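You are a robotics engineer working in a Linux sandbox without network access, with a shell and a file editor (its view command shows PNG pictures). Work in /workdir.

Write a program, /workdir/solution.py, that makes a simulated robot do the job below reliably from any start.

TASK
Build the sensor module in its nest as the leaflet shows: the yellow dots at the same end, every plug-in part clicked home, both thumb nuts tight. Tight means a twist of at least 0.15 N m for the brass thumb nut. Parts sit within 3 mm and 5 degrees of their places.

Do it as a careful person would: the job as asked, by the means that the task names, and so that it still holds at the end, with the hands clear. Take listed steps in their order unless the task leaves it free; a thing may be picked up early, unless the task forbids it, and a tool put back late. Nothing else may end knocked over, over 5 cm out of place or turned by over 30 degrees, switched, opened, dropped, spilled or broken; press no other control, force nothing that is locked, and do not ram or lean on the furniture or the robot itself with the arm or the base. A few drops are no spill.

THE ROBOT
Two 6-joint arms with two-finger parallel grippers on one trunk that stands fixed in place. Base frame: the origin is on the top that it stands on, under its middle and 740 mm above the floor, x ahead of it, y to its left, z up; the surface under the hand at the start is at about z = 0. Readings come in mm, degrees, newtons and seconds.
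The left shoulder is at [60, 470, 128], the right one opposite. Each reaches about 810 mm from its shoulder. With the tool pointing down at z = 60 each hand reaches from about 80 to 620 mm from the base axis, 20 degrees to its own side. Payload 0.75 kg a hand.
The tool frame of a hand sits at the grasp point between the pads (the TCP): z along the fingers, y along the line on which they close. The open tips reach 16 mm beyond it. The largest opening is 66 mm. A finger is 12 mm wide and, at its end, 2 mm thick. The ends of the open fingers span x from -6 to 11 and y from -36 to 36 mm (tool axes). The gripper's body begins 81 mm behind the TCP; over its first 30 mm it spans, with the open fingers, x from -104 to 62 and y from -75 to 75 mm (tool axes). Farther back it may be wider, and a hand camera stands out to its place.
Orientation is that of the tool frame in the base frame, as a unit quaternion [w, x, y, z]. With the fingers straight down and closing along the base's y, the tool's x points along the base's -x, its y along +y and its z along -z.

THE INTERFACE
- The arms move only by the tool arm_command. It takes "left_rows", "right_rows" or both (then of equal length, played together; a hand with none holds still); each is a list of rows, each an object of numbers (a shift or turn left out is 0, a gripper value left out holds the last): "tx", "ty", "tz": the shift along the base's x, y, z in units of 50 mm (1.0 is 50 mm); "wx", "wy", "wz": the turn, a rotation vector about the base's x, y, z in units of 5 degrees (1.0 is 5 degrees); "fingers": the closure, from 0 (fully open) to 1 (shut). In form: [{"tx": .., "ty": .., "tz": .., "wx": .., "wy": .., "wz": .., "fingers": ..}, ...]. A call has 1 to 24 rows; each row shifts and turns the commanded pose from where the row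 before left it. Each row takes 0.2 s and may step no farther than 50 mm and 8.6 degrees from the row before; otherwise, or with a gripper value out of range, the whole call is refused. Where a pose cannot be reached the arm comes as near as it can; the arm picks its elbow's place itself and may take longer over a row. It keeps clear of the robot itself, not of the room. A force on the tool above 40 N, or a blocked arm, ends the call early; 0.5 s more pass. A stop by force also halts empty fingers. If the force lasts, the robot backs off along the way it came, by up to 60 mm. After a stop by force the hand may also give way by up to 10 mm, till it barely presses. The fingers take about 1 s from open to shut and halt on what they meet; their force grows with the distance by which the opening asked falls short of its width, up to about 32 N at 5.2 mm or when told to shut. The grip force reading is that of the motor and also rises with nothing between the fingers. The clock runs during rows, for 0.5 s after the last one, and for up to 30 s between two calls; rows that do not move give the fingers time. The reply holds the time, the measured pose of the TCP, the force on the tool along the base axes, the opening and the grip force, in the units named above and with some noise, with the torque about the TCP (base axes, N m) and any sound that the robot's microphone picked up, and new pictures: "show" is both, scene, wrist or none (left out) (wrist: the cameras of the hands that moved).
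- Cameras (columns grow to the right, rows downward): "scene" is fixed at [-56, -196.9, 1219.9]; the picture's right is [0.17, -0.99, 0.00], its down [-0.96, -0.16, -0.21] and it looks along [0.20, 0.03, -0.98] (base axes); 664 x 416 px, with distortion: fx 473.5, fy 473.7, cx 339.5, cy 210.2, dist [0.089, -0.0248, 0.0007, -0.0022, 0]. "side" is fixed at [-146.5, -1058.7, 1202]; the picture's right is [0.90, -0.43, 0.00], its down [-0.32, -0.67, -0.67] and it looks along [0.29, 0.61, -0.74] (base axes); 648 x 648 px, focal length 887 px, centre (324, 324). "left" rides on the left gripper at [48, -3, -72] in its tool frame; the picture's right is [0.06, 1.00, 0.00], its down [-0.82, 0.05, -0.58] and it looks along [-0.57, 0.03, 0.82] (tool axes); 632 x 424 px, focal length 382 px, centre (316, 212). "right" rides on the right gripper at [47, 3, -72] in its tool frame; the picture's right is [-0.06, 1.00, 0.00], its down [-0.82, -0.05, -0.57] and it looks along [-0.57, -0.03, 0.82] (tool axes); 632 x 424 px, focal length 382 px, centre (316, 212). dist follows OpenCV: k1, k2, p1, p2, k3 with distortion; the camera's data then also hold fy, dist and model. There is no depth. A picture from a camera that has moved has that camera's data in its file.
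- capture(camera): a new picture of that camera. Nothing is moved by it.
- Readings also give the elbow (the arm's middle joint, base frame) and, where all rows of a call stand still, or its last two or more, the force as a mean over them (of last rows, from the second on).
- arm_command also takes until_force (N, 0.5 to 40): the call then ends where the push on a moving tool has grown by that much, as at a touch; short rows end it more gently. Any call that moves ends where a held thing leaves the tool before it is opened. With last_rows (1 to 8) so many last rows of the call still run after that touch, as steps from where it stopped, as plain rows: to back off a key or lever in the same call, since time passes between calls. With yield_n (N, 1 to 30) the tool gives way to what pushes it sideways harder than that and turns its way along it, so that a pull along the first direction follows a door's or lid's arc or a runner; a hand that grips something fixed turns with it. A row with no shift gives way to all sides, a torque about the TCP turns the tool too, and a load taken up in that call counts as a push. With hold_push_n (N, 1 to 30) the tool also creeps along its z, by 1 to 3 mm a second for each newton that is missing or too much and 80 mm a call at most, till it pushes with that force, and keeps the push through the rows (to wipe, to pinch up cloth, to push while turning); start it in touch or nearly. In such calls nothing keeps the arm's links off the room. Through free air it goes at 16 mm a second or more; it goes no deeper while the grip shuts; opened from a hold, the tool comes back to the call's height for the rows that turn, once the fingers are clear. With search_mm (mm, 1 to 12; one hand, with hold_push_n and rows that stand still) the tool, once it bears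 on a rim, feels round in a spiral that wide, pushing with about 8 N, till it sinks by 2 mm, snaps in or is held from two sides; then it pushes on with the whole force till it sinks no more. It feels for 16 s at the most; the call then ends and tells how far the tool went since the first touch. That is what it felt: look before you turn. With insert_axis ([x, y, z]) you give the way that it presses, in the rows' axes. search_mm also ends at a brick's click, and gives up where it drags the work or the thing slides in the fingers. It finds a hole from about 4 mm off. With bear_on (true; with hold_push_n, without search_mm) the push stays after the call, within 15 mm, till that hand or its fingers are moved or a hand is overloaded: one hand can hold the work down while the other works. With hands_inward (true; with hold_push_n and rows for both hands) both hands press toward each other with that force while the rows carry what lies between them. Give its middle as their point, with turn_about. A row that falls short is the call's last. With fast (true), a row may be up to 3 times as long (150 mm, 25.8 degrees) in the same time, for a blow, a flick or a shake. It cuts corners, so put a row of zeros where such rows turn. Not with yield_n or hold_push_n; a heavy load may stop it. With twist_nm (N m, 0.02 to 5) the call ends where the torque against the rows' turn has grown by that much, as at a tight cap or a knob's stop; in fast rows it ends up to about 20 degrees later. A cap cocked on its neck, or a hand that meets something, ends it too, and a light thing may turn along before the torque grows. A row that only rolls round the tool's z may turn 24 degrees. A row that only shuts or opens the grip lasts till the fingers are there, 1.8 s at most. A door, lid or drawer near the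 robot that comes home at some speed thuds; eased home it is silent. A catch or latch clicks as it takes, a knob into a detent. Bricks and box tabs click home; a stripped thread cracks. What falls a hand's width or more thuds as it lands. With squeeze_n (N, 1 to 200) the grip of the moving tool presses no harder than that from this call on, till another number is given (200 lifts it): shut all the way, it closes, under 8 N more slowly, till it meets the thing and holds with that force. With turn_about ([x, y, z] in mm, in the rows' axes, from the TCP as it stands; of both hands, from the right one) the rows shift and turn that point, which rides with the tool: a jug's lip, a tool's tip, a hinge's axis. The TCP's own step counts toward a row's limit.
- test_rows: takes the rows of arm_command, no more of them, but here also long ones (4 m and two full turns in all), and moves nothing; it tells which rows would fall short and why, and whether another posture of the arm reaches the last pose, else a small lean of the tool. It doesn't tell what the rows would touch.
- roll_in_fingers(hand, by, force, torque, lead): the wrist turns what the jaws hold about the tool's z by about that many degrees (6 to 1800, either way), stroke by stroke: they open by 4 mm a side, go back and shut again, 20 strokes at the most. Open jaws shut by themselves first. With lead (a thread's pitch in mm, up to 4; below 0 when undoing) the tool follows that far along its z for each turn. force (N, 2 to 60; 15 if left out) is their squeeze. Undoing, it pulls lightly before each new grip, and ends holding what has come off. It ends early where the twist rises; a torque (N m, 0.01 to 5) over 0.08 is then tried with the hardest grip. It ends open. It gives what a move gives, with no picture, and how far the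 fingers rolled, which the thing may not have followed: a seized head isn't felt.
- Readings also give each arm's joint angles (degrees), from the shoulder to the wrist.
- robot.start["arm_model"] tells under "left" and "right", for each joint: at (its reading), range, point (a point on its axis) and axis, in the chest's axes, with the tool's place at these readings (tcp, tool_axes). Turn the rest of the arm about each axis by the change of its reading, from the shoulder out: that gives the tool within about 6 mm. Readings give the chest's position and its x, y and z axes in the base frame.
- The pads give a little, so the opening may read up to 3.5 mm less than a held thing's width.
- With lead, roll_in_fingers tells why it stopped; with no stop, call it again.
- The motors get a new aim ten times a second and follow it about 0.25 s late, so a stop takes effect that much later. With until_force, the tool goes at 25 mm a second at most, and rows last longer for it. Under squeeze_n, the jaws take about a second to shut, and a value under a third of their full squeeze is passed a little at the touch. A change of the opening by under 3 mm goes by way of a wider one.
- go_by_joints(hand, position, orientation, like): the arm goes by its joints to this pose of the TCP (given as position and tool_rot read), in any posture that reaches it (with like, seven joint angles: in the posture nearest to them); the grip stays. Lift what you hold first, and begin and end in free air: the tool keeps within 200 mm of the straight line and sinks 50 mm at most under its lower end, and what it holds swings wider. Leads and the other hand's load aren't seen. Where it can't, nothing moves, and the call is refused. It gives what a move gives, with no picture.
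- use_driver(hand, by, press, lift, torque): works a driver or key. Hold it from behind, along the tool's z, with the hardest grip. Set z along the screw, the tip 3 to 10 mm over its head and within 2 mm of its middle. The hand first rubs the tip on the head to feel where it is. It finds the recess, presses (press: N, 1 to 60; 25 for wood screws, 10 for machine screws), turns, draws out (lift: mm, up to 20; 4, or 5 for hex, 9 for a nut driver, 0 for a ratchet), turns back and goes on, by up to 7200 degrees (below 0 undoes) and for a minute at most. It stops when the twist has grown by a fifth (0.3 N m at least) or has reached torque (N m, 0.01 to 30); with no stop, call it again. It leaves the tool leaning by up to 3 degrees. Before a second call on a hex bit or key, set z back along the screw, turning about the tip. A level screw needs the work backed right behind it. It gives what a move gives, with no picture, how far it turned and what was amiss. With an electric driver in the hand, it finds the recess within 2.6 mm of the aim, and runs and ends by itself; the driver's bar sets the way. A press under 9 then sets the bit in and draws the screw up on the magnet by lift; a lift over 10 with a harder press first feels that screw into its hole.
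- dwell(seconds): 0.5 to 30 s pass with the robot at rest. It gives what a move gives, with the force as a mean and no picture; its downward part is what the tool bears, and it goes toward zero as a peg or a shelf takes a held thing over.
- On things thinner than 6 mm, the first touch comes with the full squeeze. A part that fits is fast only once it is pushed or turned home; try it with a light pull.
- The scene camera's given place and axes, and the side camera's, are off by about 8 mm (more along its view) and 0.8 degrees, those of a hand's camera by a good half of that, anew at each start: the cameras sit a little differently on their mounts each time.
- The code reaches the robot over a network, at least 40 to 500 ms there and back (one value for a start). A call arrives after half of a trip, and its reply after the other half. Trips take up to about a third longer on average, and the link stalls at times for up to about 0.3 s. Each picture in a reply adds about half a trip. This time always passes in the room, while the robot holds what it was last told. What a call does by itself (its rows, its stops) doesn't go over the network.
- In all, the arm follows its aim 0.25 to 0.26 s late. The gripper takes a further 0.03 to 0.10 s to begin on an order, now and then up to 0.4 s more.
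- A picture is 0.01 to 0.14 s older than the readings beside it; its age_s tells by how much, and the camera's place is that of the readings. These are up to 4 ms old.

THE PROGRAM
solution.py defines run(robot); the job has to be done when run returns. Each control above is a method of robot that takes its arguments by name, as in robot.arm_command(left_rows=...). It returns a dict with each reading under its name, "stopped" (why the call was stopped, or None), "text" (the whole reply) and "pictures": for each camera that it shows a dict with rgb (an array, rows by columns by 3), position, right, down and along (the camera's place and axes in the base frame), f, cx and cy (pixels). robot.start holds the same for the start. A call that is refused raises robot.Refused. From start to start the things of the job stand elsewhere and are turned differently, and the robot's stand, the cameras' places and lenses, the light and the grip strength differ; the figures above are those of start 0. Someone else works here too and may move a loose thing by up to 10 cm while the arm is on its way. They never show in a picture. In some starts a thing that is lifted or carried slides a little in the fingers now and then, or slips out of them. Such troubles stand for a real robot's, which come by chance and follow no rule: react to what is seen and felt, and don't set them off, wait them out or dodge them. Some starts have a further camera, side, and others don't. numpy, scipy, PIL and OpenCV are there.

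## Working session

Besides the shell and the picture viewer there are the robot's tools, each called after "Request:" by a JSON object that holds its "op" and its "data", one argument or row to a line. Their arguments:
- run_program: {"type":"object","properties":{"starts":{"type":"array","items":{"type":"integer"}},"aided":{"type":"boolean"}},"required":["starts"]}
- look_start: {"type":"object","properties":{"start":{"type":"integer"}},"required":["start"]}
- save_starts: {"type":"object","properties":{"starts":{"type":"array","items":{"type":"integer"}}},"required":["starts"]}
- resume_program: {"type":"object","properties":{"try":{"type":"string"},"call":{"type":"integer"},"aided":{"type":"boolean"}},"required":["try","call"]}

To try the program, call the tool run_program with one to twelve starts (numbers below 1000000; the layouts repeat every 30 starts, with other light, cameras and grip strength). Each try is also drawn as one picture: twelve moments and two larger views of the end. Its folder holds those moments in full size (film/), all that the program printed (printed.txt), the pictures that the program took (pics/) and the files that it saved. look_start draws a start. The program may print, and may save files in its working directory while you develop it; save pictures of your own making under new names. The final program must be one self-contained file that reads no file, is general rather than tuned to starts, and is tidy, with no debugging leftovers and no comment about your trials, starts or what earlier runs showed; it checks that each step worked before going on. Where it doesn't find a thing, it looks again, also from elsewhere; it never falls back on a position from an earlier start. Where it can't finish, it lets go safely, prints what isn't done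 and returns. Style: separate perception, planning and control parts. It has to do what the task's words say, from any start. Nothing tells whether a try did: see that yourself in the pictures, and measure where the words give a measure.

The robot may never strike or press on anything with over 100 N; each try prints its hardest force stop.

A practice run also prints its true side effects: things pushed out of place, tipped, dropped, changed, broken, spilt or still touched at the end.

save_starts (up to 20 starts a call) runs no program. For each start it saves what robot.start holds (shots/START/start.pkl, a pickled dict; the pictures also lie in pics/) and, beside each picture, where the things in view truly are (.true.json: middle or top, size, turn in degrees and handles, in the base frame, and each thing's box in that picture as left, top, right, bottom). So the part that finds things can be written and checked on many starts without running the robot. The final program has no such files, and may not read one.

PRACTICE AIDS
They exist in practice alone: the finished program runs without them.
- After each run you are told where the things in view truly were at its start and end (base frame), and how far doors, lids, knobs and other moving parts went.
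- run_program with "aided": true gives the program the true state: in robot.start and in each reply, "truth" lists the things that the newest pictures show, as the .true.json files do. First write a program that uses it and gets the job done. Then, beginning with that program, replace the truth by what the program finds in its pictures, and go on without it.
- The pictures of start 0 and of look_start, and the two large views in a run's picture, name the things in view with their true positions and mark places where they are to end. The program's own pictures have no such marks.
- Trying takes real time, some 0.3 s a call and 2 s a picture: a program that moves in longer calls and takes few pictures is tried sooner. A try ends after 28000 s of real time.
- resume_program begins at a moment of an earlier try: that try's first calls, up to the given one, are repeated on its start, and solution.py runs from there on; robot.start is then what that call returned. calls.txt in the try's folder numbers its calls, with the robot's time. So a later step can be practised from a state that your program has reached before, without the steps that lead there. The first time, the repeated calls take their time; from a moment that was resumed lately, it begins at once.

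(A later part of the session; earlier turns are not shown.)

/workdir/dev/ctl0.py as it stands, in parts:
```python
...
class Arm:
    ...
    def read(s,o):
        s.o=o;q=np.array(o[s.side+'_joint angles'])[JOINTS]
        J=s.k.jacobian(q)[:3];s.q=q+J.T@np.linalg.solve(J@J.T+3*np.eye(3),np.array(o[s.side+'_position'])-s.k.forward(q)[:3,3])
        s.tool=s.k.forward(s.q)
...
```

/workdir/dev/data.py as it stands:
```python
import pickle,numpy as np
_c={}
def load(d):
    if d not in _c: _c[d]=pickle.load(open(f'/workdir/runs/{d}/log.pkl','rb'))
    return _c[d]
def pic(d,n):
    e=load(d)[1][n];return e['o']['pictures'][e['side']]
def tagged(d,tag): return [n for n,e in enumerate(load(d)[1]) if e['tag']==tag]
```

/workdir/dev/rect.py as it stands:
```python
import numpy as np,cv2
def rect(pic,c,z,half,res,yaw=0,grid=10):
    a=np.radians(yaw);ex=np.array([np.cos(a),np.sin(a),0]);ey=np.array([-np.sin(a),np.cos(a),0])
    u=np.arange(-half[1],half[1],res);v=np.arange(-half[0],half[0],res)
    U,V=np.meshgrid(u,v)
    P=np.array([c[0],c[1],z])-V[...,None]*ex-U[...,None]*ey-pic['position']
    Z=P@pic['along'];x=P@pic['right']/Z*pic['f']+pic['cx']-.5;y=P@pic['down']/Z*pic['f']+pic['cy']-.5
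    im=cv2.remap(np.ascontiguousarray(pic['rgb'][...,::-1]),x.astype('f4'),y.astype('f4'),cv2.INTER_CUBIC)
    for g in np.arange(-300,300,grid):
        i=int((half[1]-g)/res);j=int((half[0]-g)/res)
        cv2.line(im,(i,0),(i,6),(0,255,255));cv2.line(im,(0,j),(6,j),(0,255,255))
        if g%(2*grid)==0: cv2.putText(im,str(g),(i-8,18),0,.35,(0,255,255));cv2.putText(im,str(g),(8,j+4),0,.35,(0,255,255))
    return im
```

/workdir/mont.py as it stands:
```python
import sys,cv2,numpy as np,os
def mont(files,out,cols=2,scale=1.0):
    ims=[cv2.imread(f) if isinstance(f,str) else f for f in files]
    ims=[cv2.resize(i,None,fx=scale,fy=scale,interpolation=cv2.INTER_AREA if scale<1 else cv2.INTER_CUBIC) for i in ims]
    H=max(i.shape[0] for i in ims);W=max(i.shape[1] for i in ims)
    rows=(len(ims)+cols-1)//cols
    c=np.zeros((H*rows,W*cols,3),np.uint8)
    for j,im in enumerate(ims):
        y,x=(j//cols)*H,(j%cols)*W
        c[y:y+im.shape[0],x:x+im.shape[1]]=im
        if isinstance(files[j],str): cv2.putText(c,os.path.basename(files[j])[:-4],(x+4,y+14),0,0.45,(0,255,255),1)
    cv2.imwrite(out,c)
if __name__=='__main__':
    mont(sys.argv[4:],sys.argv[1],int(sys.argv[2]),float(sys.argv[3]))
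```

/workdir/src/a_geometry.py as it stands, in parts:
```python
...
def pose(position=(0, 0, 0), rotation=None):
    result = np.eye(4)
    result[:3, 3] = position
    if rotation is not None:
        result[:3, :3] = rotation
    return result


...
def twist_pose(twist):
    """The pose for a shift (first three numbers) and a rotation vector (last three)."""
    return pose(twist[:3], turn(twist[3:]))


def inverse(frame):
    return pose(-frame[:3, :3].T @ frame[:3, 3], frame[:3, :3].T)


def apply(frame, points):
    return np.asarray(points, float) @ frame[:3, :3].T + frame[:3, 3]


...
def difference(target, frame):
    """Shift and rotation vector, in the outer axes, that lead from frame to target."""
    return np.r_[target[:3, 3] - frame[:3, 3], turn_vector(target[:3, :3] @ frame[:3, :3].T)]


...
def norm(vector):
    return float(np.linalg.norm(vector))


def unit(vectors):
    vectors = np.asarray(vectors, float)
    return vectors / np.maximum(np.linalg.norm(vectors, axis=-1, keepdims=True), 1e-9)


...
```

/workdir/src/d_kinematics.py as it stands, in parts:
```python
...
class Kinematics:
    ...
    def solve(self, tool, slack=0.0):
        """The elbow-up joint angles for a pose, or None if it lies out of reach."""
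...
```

View /workdir/pics/a.png

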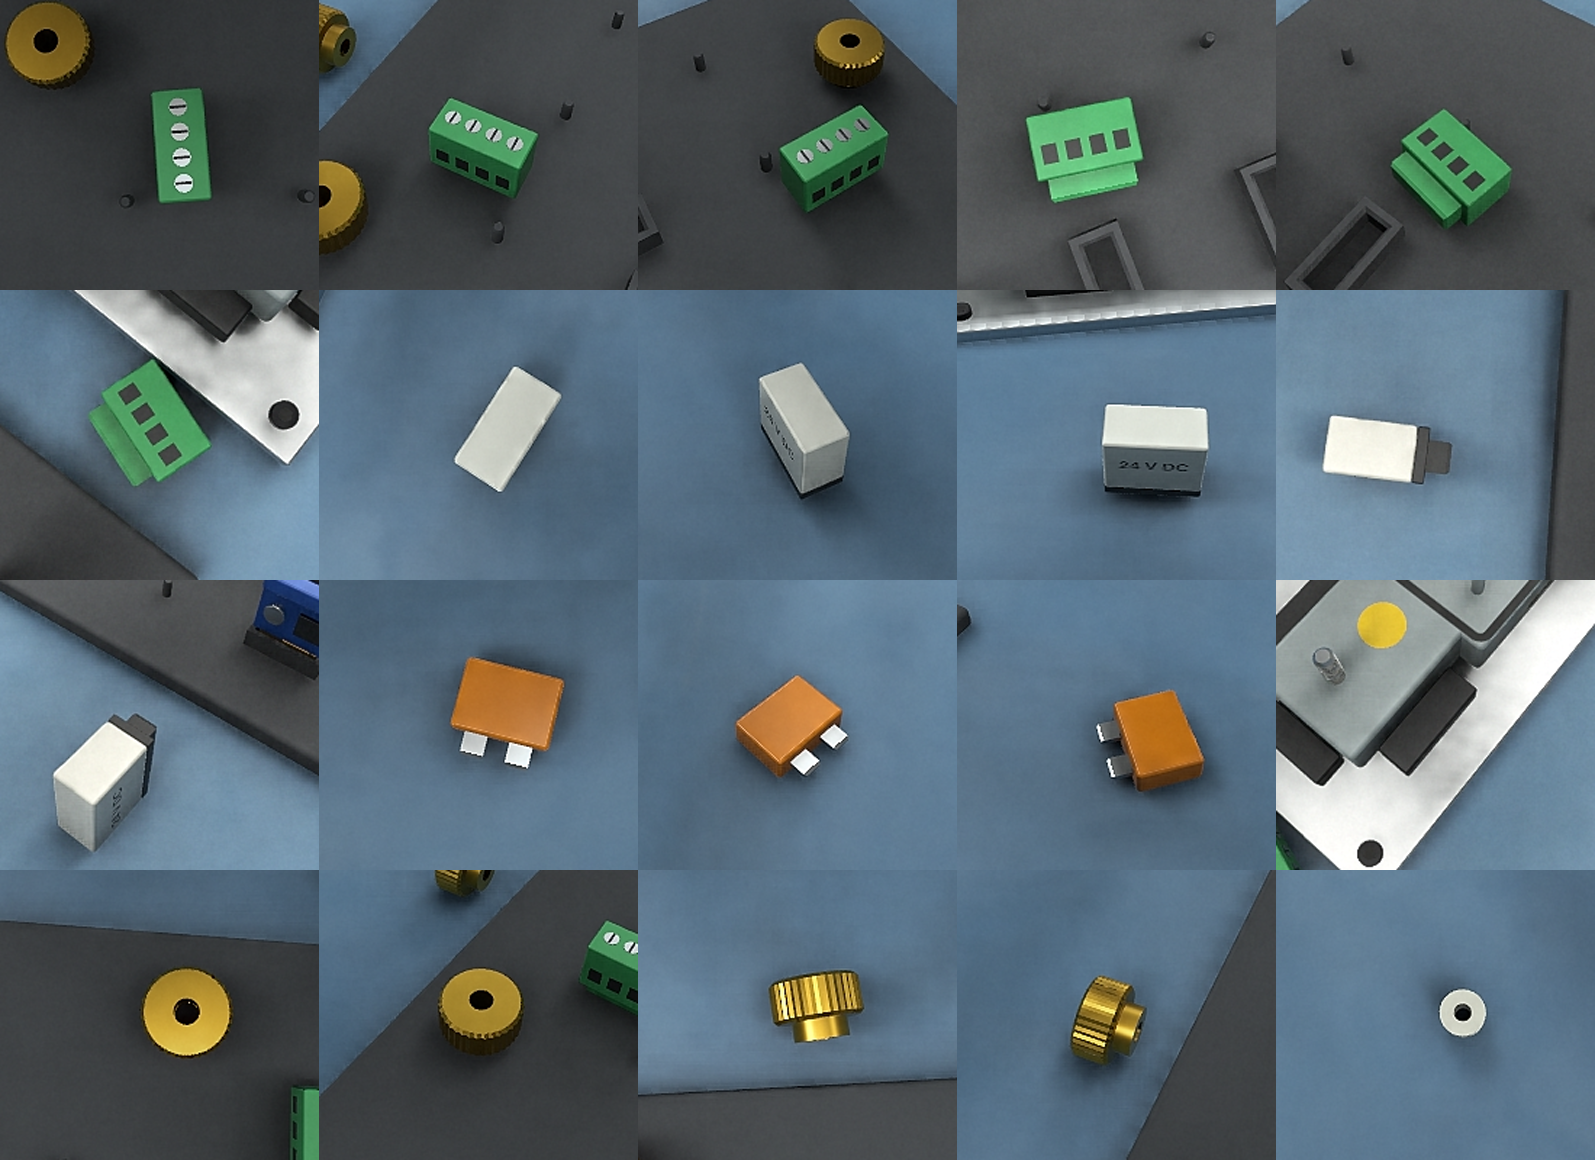

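View /workdir/pics/b.png

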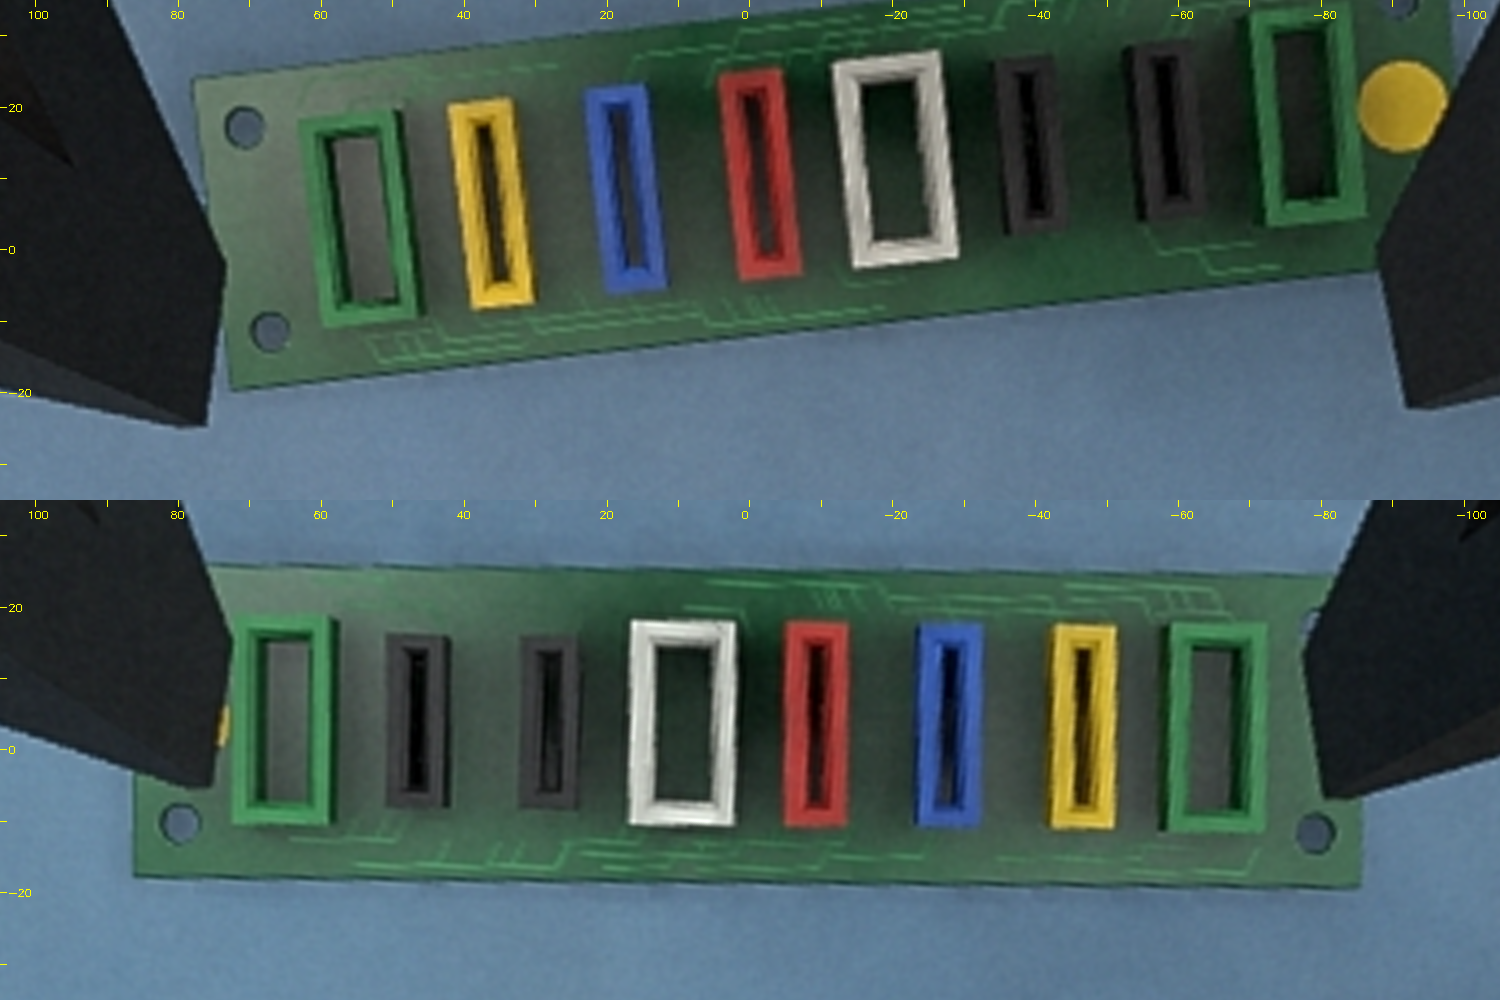

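```bash
cd /workdir; cat > src/c1_fit.py <<'E'
# =============================================================================
# Perception: fitting a solid's outline to the edges in a picture
# =============================================================================

class View:
    """A pinhole picture with the camera's pose; `hidden` marks what the fingers cover."""

    def __init__(self, rgb, frame, focal, centre):
        self.rgb, self.frame, self.focal = rgb, frame, focal
        self.centre = np.asarray(centre, float) - 0.5
        self.smooth = cv2.GaussianBlur(rgb.astype(np.float32), (0, 0), 0.7)
        self.hidden = np.zeros(rgb.shape[:2], bool)

    @property
    def eye(self):
        return self.frame[:3, 3]

    def depth(self, points):
        return (np.asarray(points, float) - self.eye) @ self.frame[:3, 2]

    def project(self, points):
        local = (np.asarray(points, float) - self.eye) @ self.frame[:3, :3]
        return local[..., :2] / np.maximum(local[..., 2:], 1.0) * self.focal + self.centre

    def rays(self, pixels):
        """The directions of sight, scaled to unit depth."""
        flat = (np.asarray(pixels, float) - self.centre) / self.focal
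        return np.concatenate([flat, np.ones_like(flat[..., :1])], -1) @ self.frame[:3, :3].T

    def at_height(self, pixels, height):
        rays = self.rays(pixels)
        return self.eye + rays * ((height - self.eye[2]) / np.minimum(rays[..., 2:], -1e-3))

    def sees(self, pixels, border=3):
        rows, columns = self.hidden.shape
        u, v = np.moveaxis(np.round(pixels).astype(int), -1, 0)
        inside = (u >= border) & (u < columns - border) & (v >= border) & (v < rows - border)
        return inside & ~self.hidden[v.clip(0, rows - 1), u.clip(0, columns - 1)]

    def colours(self, pixels):
        maps = np.asarray(pixels, np.float32).reshape(-1, pixels.shape[-2], 2)
        values = cv2.remap(self.smooth, maps, None, cv2.INTER_LINEAR, borderMode=cv2.BORDER_REPLICATE)
        return values.reshape(*pixels.shape[:-1], 3)


def cast(things, eye, rays):
    """Depth, shaded colour, gloss and thing number of what each ray meets first."""
    depth = np.full(len(rays), np.inf)
    colour = np.tile(np.array(BENCH, float), (len(rays), 1))
    gloss = np.zeros(len(rays), bool)
    owner = np.full(len(rays), -1)
    for number, (solid, frame) in enumerate(things):
        hit, piece, normal = solid.cast(apply(inverse(frame), eye), rays @ frame[:3, :3])
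        nearer = hit < depth
        shade = 0.6 + 0.4 * (normal[nearer] @ frame[2, :3]).clip(0, 1)
        depth[nearer], owner[nearer] = hit[nearer], number
        colour[nearer] = solid.colour[piece[nearer]] * shade[:, None]
        gloss[nearer] = solid.gloss[piece[nearer]]
    return depth, colour, gloss, owner


def contrast(after, before):
    """A colour step as brightness and (weighted) hue terms that don't depend on the lighting."""
    step = np.log((after + 20) / (before + 20))
    brightness = step.mean(-1, keepdims=True)
    return np.concatenate([brightness, 2.5 * (step - brightness)], -1)


@dataclass
class Outline:
    """Points on a thing's visible edges, with the colour step expected across each."""
    points: np.ndarray
    pixels: np.ndarray
    normals: np.ndarray
    steps: np.ndarray
    gloss: np.ndarray
    pieces: np.ndarray


def image_normals(view, points, tangents):
    along = unit(view.project(points + 0.1 * tangents) - view.project(points))
    return along[:, ::-1] * [1, -1]


def outline(view, solid, frame, others=(), spacing=5.0):
    """The edges of a solid that should show in the view, with the other things around it."""
    eye = apply(inverse(frame), view.eye)
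    points, tangents, pieces = solid.edges(eye, spacing / view.focal)
    world = apply(frame, points)
    pixels = view.project(world)
    keep = view.sees(pixels) & (view.depth(world) > 20)
    points, pieces, world, pixels = points[keep], pieces[keep], world[keep], pixels[keep]
    normals = image_normals(view, world, tangents[keep] @ frame[:3, :3].T)
    things = [(solid, frame), *others]
    probes = np.concatenate([pixels, pixels + 1.5 * normals, pixels - 1.5 * normals])
    depth, colour, gloss, _ = cast(things, view.eye, view.rays(probes))
    colour, gloss = colour.reshape(3, -1, 3), gloss.reshape(3, -1)
    steps = contrast(colour[1], colour[2])
    gloss = gloss[1] | gloss[2]
    steps[gloss, 0] *= 0.3
    keep = (depth[:len(pixels)] > view.depth(world) - 0.3) & (np.linalg.norm(steps, axis=1) > 0.2)
    return Outline(points[keep], pixels[keep], normals[keep], steps[keep], gloss[keep], pieces[keep])


def edge_candidates(view, line, reach, count=4):
    """For each outline point, the offsets of the best matching edges across it and their quality."""
    offsets = np.arange(-reach - 3, reach + 4)
    tangents = line.normals[:, None, ::-1] * [-1, 1]
    across = line.pixels[:, None] + offsets[:, None] * line.normals[:, None]
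    profile = sum(view.colours(across + aside * tangents) for aside in (-1.5, 0, 1.5)) / 3
    trust = np.ones_like(line.steps)
    trust[line.gloss, 0] = 0.3
    size = np.linalg.norm(line.steps, axis=1, keepdims=True)
    way = line.steps / size
    channel = way[:, :1] * trust[:, :1] / 3 + 2.5 * way[:, 1:]
    signal = np.einsum("nsc,nc->ns", profile, channel / (profile.mean(1) + 20))
    slope = signal[:, 2:] - signal[:, :-2]
    before, at, after = slope[:, 1:-3], slope[:, 2:-2], slope[:, 3:-1]
    steps = contrast(profile[:, 5:-1], profile[:, 1:-5]) * trust[:, None]
    matched = np.einsum("nsc,nc->ns", steps, way).clip(0)
    quality = (matched / (0.6 * size)).clip(0, 1) * (matched / (np.linalg.norm(steps, axis=2) + 0.03)) ** 2
    quality *= (at >= before) & (at > after) & view.sees(across[:, 3:-3])
    quality *= np.sqrt((at / (at.max(1, keepdims=True) + 1e-6)).clip(0, 1) * 0.8 + 0.2)
    place = offsets[3:-3] + (0.5 * (before - after) / np.minimum(before - 2 * at + after, -1e-6)).clip(-1, 1)
    best = np.argsort(-quality, axis=1)[:, :count]
    return np.take_along_axis(place, best, 1), np.take_along_axis(quality, best, 1)


@dataclass
class Fit:
    """A fitted pose, the share of its outline that the picture confirms, and how well it is known."""
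    frame: np.ndarray
    support: float = 0.0
    count: int = 0
    information: np.ndarray = field(default_factory=lambda: np.zeros((6, 6)))


def align(view, trace, frame, spread, pivot, reaches):
    """Moves a pose until the outline that `trace` gives for it lies on the picture's edges.

    `spread` tells how far the pose may be off, as shifts and turns in the frame `pivot`.
    """
    twist, prior = np.zeros(6), np.diag(1 / np.square(np.asarray(spread, float)))
    local = inverse(pivot) @ frame
    fit = Fit(frame)
    for reach in reaches:
        line = trace(pivot @ twist_pose(twist) @ local, max(4.0, reach / 2))
        if len(line.points) < 8:
            return Fit(frame)
        places, quality = edge_candidates(view, line, reach)
        points = apply(local, line.points)

        def offsets(at):
            return ((view.project(apply(pivot @ twist_pose(at), points)) - line.pixels) * line.normals).sum(1)

        jacobian = np.stack([offsets(twist + 0.01 * axis) - offsets(twist) for axis in np.eye(6)], 1) / 0.01
        for width in np.geomspace(reach / 1.5, max(0.8, reach / 6), 7):
            misses = places - offsets(twist)[:, None]
            weights = quality ** 2 * np.exp(-0.5 * (misses / width) ** 2)
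            weights /= weights.sum(1, keepdims=True) + 0.15
            weights /= 4 * max(width, 1.0) ** 2
            information = jacobian.T * weights.sum(1) @ jacobian
            twist = twist + np.linalg.solve(information + prior, jacobian.T @ (weights * misses).sum(1) - prior @ twist)
        near = np.exp(-0.5 * ((places - offsets(twist)[:, None]) / 1.3) ** 2)
        fit = Fit(pivot @ twist_pose(twist) @ local, float((quality * near).max(1).mean()), len(points), information)
    return fit


def fit_solid(view, solid, frame, spread, pivot=None, others=(), reaches=(12, 6, 4)):
    if pivot is None:
        pivot = pose(apply(frame, solid.middle))
    return align(view, lambda at, spacing: outline(view, solid, at, others, spacing), frame, spread, pivot, reaches)
E
cat > src/b1_solid.py <<'E'
# =============================================================================
# Shapes: things are unions of boxes and upright cylinders
# =============================================================================

BENCH = (95, 128, 160)


@dataclass
class Piece:
    centre: tuple
    half: tuple
    colour: tuple
    round: bool = False
    gloss: bool = False
    traced: bool = True


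def box(length, width, bottom, top, colour, x=0.0, y=0.0, **flags):
    return Piece((x, y, (bottom + top) / 2), (length / 2, width / 2, (top - bottom) / 2), colour, **flags)


def cylinder(diameter, bottom, top, colour, x=0.0, y=0.0, **flags):
    return box(diameter, diameter, bottom, top, colour, x, y, round=True, **flags)


def moved(pieces, shift):
    return [Piece(tuple(np.add(p.centre, shift)), p.half, p.colour, p.round, p.gloss, p.traced) for p in pieces]


class Solid:
    def __init__(self, pieces):
        self.pieces = pieces
        self.centre = np.array([p.centre for p in pieces], float)
        self.half = np.array([p.half for p in pieces], float)
        self.colour = np.array([p.colour for p in pieces], float)
        self.round = np.array([p.round for p in pieces])
        self.gloss = np.array([p.gloss for p in pieces])
        self.low, self.high = (self.centre - self.half).min(0), (self.centre + self.half).max(0)
        self.middle = (self.low + self.high) / 2

    def cast(self, eye, rays):
        """Depth, piece number and surface normal where rays from the eye enter the solid."""
        rays = np.where(np.abs(rays) < 1e-9, 1e-9, rays).astype(np.float32)
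        start = (eye - self.centre).astype(np.float32)
        middle = -start / rays[:, None]
        span = self.half.astype(np.float32) / np.abs(rays[:, None])
        enter, leave = middle - span, middle + span
        if self.round.any():
            flat = start[self.round, :2].astype(float)
            square = (rays[:, :2].astype(float) ** 2).sum(1, keepdims=True)
            closest = -(rays[:, :2] @ flat.T) / square
            chord = closest ** 2 - ((flat ** 2).sum(1) - self.half[self.round, 0] ** 2) / square
            chord = np.where(chord > 0, np.sqrt(np.abs(chord)), -1.0)
            enter[:, self.round, :2] = (closest - chord)[..., None]
            leave[:, self.round, :2] = (closest + chord)[..., None]
        depth = enter.max(2)
        depth[(depth > leave.min(2)) | (depth < 0)] = np.inf
        piece = depth.argmin(1)
        rows = np.arange(len(rays))
        depth = depth[rows, piece]
        face = enter[rows, piece].argmax(1)
        normal = -np.eye(3)[face] * np.sign(rays)
        mantle = self.round[piece] & (face < 2) & np.isfinite(depth)
        normal[mantle] = unit((start[piece[mantle]] + depth[mantle, None] * rays[mantle]) * [1, 1, 0])
        return depth, piece, normal

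    def edges(self, eye, spacing):
        """Points, directions and piece numbers along the edges, `spacing` radians apart for the eye."""
        points, tangents, numbers = [], [], []
        for number, piece in enumerate(self.pieces):
            if not piece.traced:
                continue
            centre, half = self.centre[number], self.half[number]
            gap = spacing * max(norm(np.maximum(np.abs(eye - centre) - half, 0)), 40.0)
            for where, way in (cylinder_edges if piece.round else box_edges)(eye - centre, half, gap):
                points.append(centre + where)
                tangents.append(np.broadcast_to(way, where.shape))
                numbers.append(np.full(len(where), number))
        return np.concatenate(points), np.concatenate(tangents), np.concatenate(numbers)

    def distance(self, points):
        """How far points lie outside the solid (below zero inside)."""
        offset = np.abs(np.asarray(points)[:, None] - self.centre)
        offset[:, self.round, 0] = np.hypot(offset[:, self.round, 0], offset[:, self.round, 1])
        offset -= self.half
        offset[:, self.round, 1] = -1e3
        return (np.linalg.norm(offset.clip(0), axis=2) + offset.max(2).clip(max=0)).min(1)


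def spaced(half, gap):
    count = int(2 * half / gap + 0.3)
    return (np.arange(count) - (count - 1) / 2) * (2 * half / (count + 0.5))


def box_edges(eye, half, gap):
    facing = np.where(np.abs(eye) > half, np.sign(eye), 0)
    for axis in range(3):
        a, b = (axis + 1) % 3, (axis + 2) % 3
        steps = spaced(half[axis], gap)
        for side_a, side_b in itertools.product((-1, 1), repeat=2):
            thin_twin = any(half[k] < 0.3 and side != facing[k] for k, side in ((a, side_a), (b, side_b)))
            if (facing[a] == side_a or facing[b] == side_b) and not thin_twin:
                where = np.zeros((len(steps), 3))
                where[:, axis], where[:, a], where[:, b] = steps, side_a * half[a], side_b * half[b]
                yield where, np.eye(3)[axis]


def cylinder_edges(eye, half, gap):
    angles = np.linspace(0, 2 * np.pi, max(6, int(2 * np.pi * half[0] / gap)), endpoint=False)
    ring = np.stack([np.cos(angles), np.sin(angles), 0 * angles], 1)
    for end in ((-1, 1) if half[2] > 0.3 else (np.sign(eye[2]),)):
        yield half[0] * ring + end * half[2] * Z, np.cross(Z, ring)
    distance = np.hypot(eye[0], eye[1])
    if distance > half[0]:
        for side in (-1, 1):
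            angle = np.arctan2(eye[1], eye[0]) + side * np.arccos(half[0] / distance)
            yield half[0] * np.array([np.cos(angle), np.sin(angle), 0]) + spaced(half[2], gap)[:, None] * Z, Z
E
cat > dev/lib.py <<'E'
import sys,glob,pickle,time
sys.path.insert(0,'/workdir');sys.path.insert(0,'/workdir/dev')
for _f in sorted(glob.glob('/workdir/src/*.py')): exec(compile(open(_f).read(),_f,'exec'))
from data import *
from mont import mont
np.set_printoptions(suppress=True,linewidth=200,precision=2)
def qR(q): return Rotation.from_quat(np.roll(q,-1)).as_matrix()
def camframe(p): return pose(p['position'],Rotation.from_matrix(np.array([p['right'],p['down'],p['along']]).T).as_matrix())
def toolpose(o,side): return pose(o[side+'_position'],qR(o[side+'_tool_rot']))
def draw(view,lines,scale=2,crop=None,flip=True):
    im=cv2.resize(np.ascontiguousarray(view.rgb[...,::-1]),None,fx=scale,fy=scale,interpolation=cv2.INTER_CUBIC)
    for k,px in enumerate(lines):
        for u,v in (px+.5)*scale-.5: cv2.circle(im,(int(round(u*4)),int(round(v*4))),4,[(255,0,255),(0,255,255),(0,0,255)][k%3],-1,cv2.LINE_AA,2)
    if crop:
        c=np.concatenate(lines).mean(0)*scale if len(crop)==2 else np.array(crop[2:])*scale
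        x=int(np.clip(c[0]-crop[0]/2,0,im.shape[1]-crop[0]));y=int(np.clip(c[1]-crop[1]/2,0,im.shape[0]-crop[1]));im=im[y:y+crop[1],x:x+crop[0]]
    return np.ascontiguousarray(im[::-1,::-1]) if flip else im
E
cat > dev/t1.py <<'E'
from lib import *
for i in (0,1,2):
    st=pickle.load(open(f'/workdir/shots/{i}/start.pkl','rb'))
    for s in ('left','right'):
        M=inverse(toolpose(st,s))@camframe(st['pictures'][s]);print(i,s,M[:3,3],M[:3,:3].T.ravel().round(3).tolist())
a='009_start7'
mont([pic('006_start5',n)['rgb'][::-1,::-1,::-1] for n in (3,5,7,9)],'/workdir/pics/a.png',2,1)
E
cd dev; python3 t1.py
```

```text
0 left [ 47.37  -2.68 -71.65] [0.06, 0.998, 0.001, -0.817, 0.049, -0.575, -0.574, 0.034, 0.818]
0 right [ 46.93   1.53 -70.93] [-0.059, 0.998, 0.0, -0.817, -0.048, -0.575, -0.574, -0.035, 0.818]
1 left [ 47.32  -3.22 -71.84] [0.059, 0.998, -0.001, -0.817, 0.048, -0.575, -0.574, 0.034, 0.818]
1 right [ 47.92   4.13 -71.05] [-0.06, 0.998, 0.001, -0.817, -0.049, -0.575, -0.574, -0.035, 0.818]
2 left [ 47.17  -3.06 -71.63] [0.059, 0.998, 0.001, -0.817, 0.048, -0.574, -0.573, 0.033, 0.819]
2 right [ 48.47   1.8  -71.21] [-0.061, 0.998, 0.001, -0.818, -0.05, -0.573, -0.572, -0.036, 0.819]
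```

View /workdir/pics/a.png

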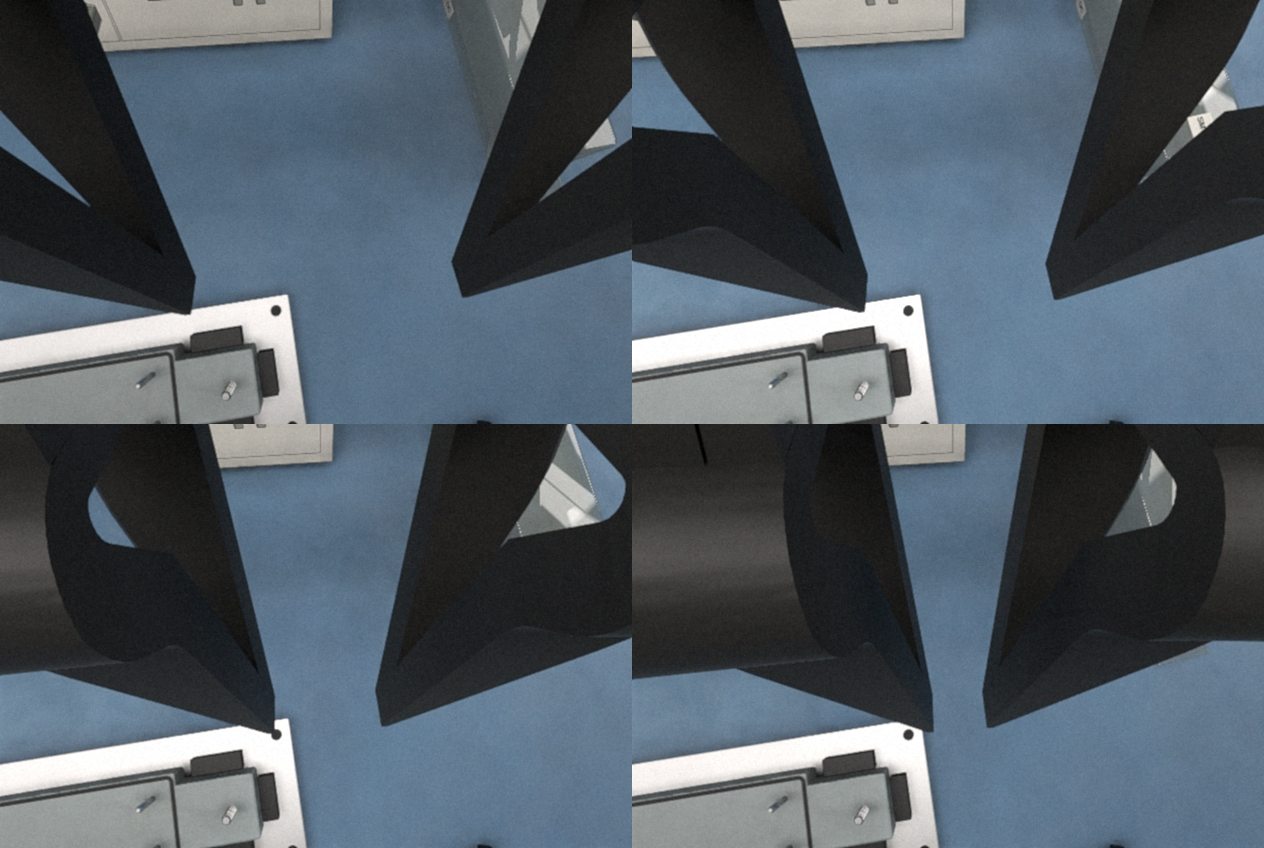

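```bash
cd /workdir; cat > dev/t2.py <<'E'
from lib import *
names='xa xb ya t dxa dya dxb dyb'.split()
th=np.array([-3,9,0,2,-25,1.5,22,20.])
def lines(th,w):
    xa,xb,ya,t,dxa,dya,dxb,dyb=th;P=[];T=[];S=[]
    for s in (1,-1):
        g=w/2+ya
        A=np.array([xa,s*g,16]);B=np.array([xb,s*g,16]);B2=np.array([xb,s*(g+t),16])
        for p0,p1,f in ((A+[dxa,s*dya,-50],A,np.linspace(.0,.97,36)),(A,B,np.linspace(.15,.85,10)),(B2,B2+[dxb,s*dyb,-50],np.linspace(.03,.7,30))):
            P.append(p0+f[:,None]*(p1-p0));T.append(np.tile(s*unit(p1-p0),(len(f),1)))
    return np.concatenate(P),np.concatenate(T)
def tracer(view,w):
    def trace(at,spacing):
        P,T=lines(th,w);W=apply(at,P);px=view.project(W);n=image_normals(view,W,T@at[:3,:3].T);k=view.sees(px,6)
        st=np.tile(contrast(np.array([95,128,160.]),np.array([30,32,36.]))*[1,.3,.3,.3],(k.sum(),1))*SG
        return Outline(P[k],px[k],n[k],st,np.zeros(k.sum(),bool),np.nonzero(k)[0])
    return trace
G=[]
for i in range(30):
    st=pickle.load(open(f'/workdir/shots/{i}/start.pkl','rb'))
    for s in ('left','right'):
        p=st['pictures'][s];M=inverse(toolpose(st,s))@camframe(p)
        G.append(dict(M=M,views=[(View(p['rgb'],M,p['f'],(p['cx'],p['cy'])),st[s+'_width'])],name=(i,s)))
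st,log=load('006_start5')
for s,ns in (('left',(4,6,8)),('right',(5,7,9))):
    g=[g for g in G if g['name']==(5,s)][0]
    for n in ns:
        p=pic('006_start5',n);g['views'].append((View(p['rgb'],g['M'],p['f'],(p['cx'],p['cy'])),log[n]['o'][s+'_width']))
best=None
for SG in (1,-1):
    v,w=G[0]['views'][0];f=align(v,tracer(v,w),np.eye(4),[4,4,4,.5,.5,.5],pose(G[0]['M'][:3,3]),(40,20,8,4));print(SG,f.support)
    if best is None or f.support>best[0]: best=(f.support,SG)
SG=best[1]
sp=np.array([3,3,3,.4,.4,.4])
for g in G:
    v,w=g['views'][0];g['piv']=pose(g['M'][:3,3]);f=align(v,tracer(v,w),np.eye(4),sp,g['piv'],(40,20,8,4));g['x']=difference(inverse(g['piv'])@f.frame@g['piv'],np.eye(4))
for it,reach in enumerate([20,20,12,12,8,8,5,4,4,4]):
    H=np.eye(len(th))*1e-3;b=np.zeros(len(th));keep=[];rs=[]
    for g in G:
        A=[];B=[];r=[];W=[]
        F=lambda x:g['piv']@twist_pose(x)@inverse(g['piv'])
        for v,w in g['views']:
            l=tracer(v,w)(F(g['x']),4);pl,q=edge_candidates(v,l,reach);sc=q*np.exp(-.5*(pl/(reach/2))**2);j=sc.argmax(1);pl=pl[np.arange(len(j)),j];q=q[np.arange(len(j)),j]
            off=lambda x,t:((v.project(apply(F(x),lines(t,w)[0][l.pieces]))-l.pixels)*l.normals).sum(1)
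            A.append(np.stack([off(g['x']+.01*e,th) for e in np.eye(6)],1)/.01);B.append(np.stack([off(g['x'],th+.01*e) for e in np.eye(len(th))],1)/.01);r.append(pl);W.append(q/(1+(pl/(reach/6))**2)*(.25 if len(g['views'])==1 else 1))
        A,B,r,W=map(np.concatenate,(A,B,r,W));rs.append(np.median(abs(r)))
        Haa=A.T*W@A+np.diag(1/sp**2);Hab=A.T*W@B;ba=A.T@(W*r)-g['x']/sp**2
        H+=B.T*W@B-Hab.T@np.linalg.solve(Haa,Hab);b+=B.T@(W*r)-Hab.T@np.linalg.solve(Haa,ba);keep.append((Haa,Hab,ba))
    d=np.linalg.solve(H,b);th=th+d
    for g,(Haa,Hab,ba) in zip(G,keep): g['x']=g['x']+np.linalg.solve(Haa,ba-Hab@d)
    print(dict(zip(names,th.round(2).tolist())),np.round([np.median(rs),np.max(rs)],2))
print(np.sqrt(np.diag(np.linalg.inv(H))))
x=np.array([g['x'] for g in G]);print(SG,x[::2].mean(0),x[1::2].mean(0),x.std(0),abs(x).max(0));print(G[10]['x'],G[11]['x'])
ims=[]
for g in (G[10],G[11]):
    for v,w in g['views'][::2]: ims.append(draw(v,[tracer(v,w)(g['piv']@twist_pose(g['x'])@inverse(g['piv']),4).pixels],1))
mont(ims,'/workdir/pics/a.png',2,1)
E
cd dev; python3 t2.py
```

```text
1 0.1120913780029061
-1 0.018535099177416702
{'xa': 0.21, 'xb': 8.78, 'ya': -0.48, 't': -10.22, 'dxa': -24.39, 'dya': 3.03, 'dxb': 15.02, 'dyb': 16.23} [ 8.17 10.44]
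{'xa': -0.89, 'xb': 7.12, 'ya': -0.27, 't': -2.01, 'dxa': -18.76, 'dya': 4.0, 'dxb': 16.09, 'dyb': 15.75} [ 8.76 11.6 ]
{'xa': -1.93, 'xb': 7.24, 'ya': -0.12, 't': 5.73, 'dxa': -18.55, 'dya': 5.06, 'dxb': 12.29, 'dyb': 15.86} [1.9  5.28]
{'xa': -1.91, 'xb': 7.51, 'ya': -0.13, 't': 3.32, 'dxa': -18.39, 'dya': 5.14, 'dxb': 10.42, 'dyb': 20.94} [0.57 2.85]
{'xa': -1.87, 'xb': 7.89, 'ya': -0.13, 't': 2.24, 'dxa': -18.35, 'dya': 5.13, 'dxb': 10.06, 'dyb': 21.68} [0.11 2.07]
{'xa': -1.84, 'xb': 7.95, 'ya': -0.12, 't': 2.17, 'dxa': -18.33, 'dya': 5.12, 'dxb': 10.01, 'dyb': 21.8} [0.09 1.74]
{'xa': -1.79, 'xb': 8.0, 'ya': -0.12, 't': 2.15, 'dxa': -18.33, 'dya': 5.11, 'dxb': 10.01, 'dyb': 21.82} [0.09 1.31]
{'xa': -1.78, 'xb': 8.01, 'ya': -0.12, 't': 2.14, 'dxa': -18.33, 'dya': 5.11, 'dxb': 10.0, 'dyb': 21.84} [0.09 1.28]
{'xa': -1.77, 'xb': 8.02, 'ya': -0.12, 't': 2.14, 'dxa': -18.32, 'dya': 5.11, 'dxb': 10.0, 'dyb': 21.84} [0.09 1.85]
{'xa': -1.75, 'xb': 8.04, 'ya': -0.12, 't': 2.14, 'dxa': -18.32, 'dya': 5.11, 'dxb': 10.0, 'dyb': 21.84} [0.09 1.85]
[0.4  0.41 0.03 0.33 0.16 0.07 0.22 0.69]
1 [-0.19  0.62 -0.07  0.09  0.    0.08] [ 0.19 -0.56  1.82 -0.06  0.02 -0.1 ] [3.9  2.3  4.02 0.24 0.17 0.27] [9.89 7.   9.3  0.58 0.41 0.71]
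[ 6.69  2.45 -6.99  0.37  0.11 -0.07] [ 5.45 -2.34  1.14 -0.17  0.26 -0.37]
```

```bash
cd /workdir
cat > dev/t3.py <<'E'
from lib import *
from rect import rect
a='009_start7'
mont([rect(pic(a,75),[260,215],25,[60,75],.2,0),rect(pic(a,87),[260,-5],25,[60,75],.2,0)],'/workdir/pics/a.png',2,1)
f=lambda d,n:pic(d,n)['rgb'][::-1,::-1,::-1]
mont([f(a,84),f(a,78),f(a,71),f(a,119),f(a,122),f(a,125)],'/workdir/pics/b.png',2,1.1)
E
cd dev; python3 t3.py
```

```text
(no output)
```

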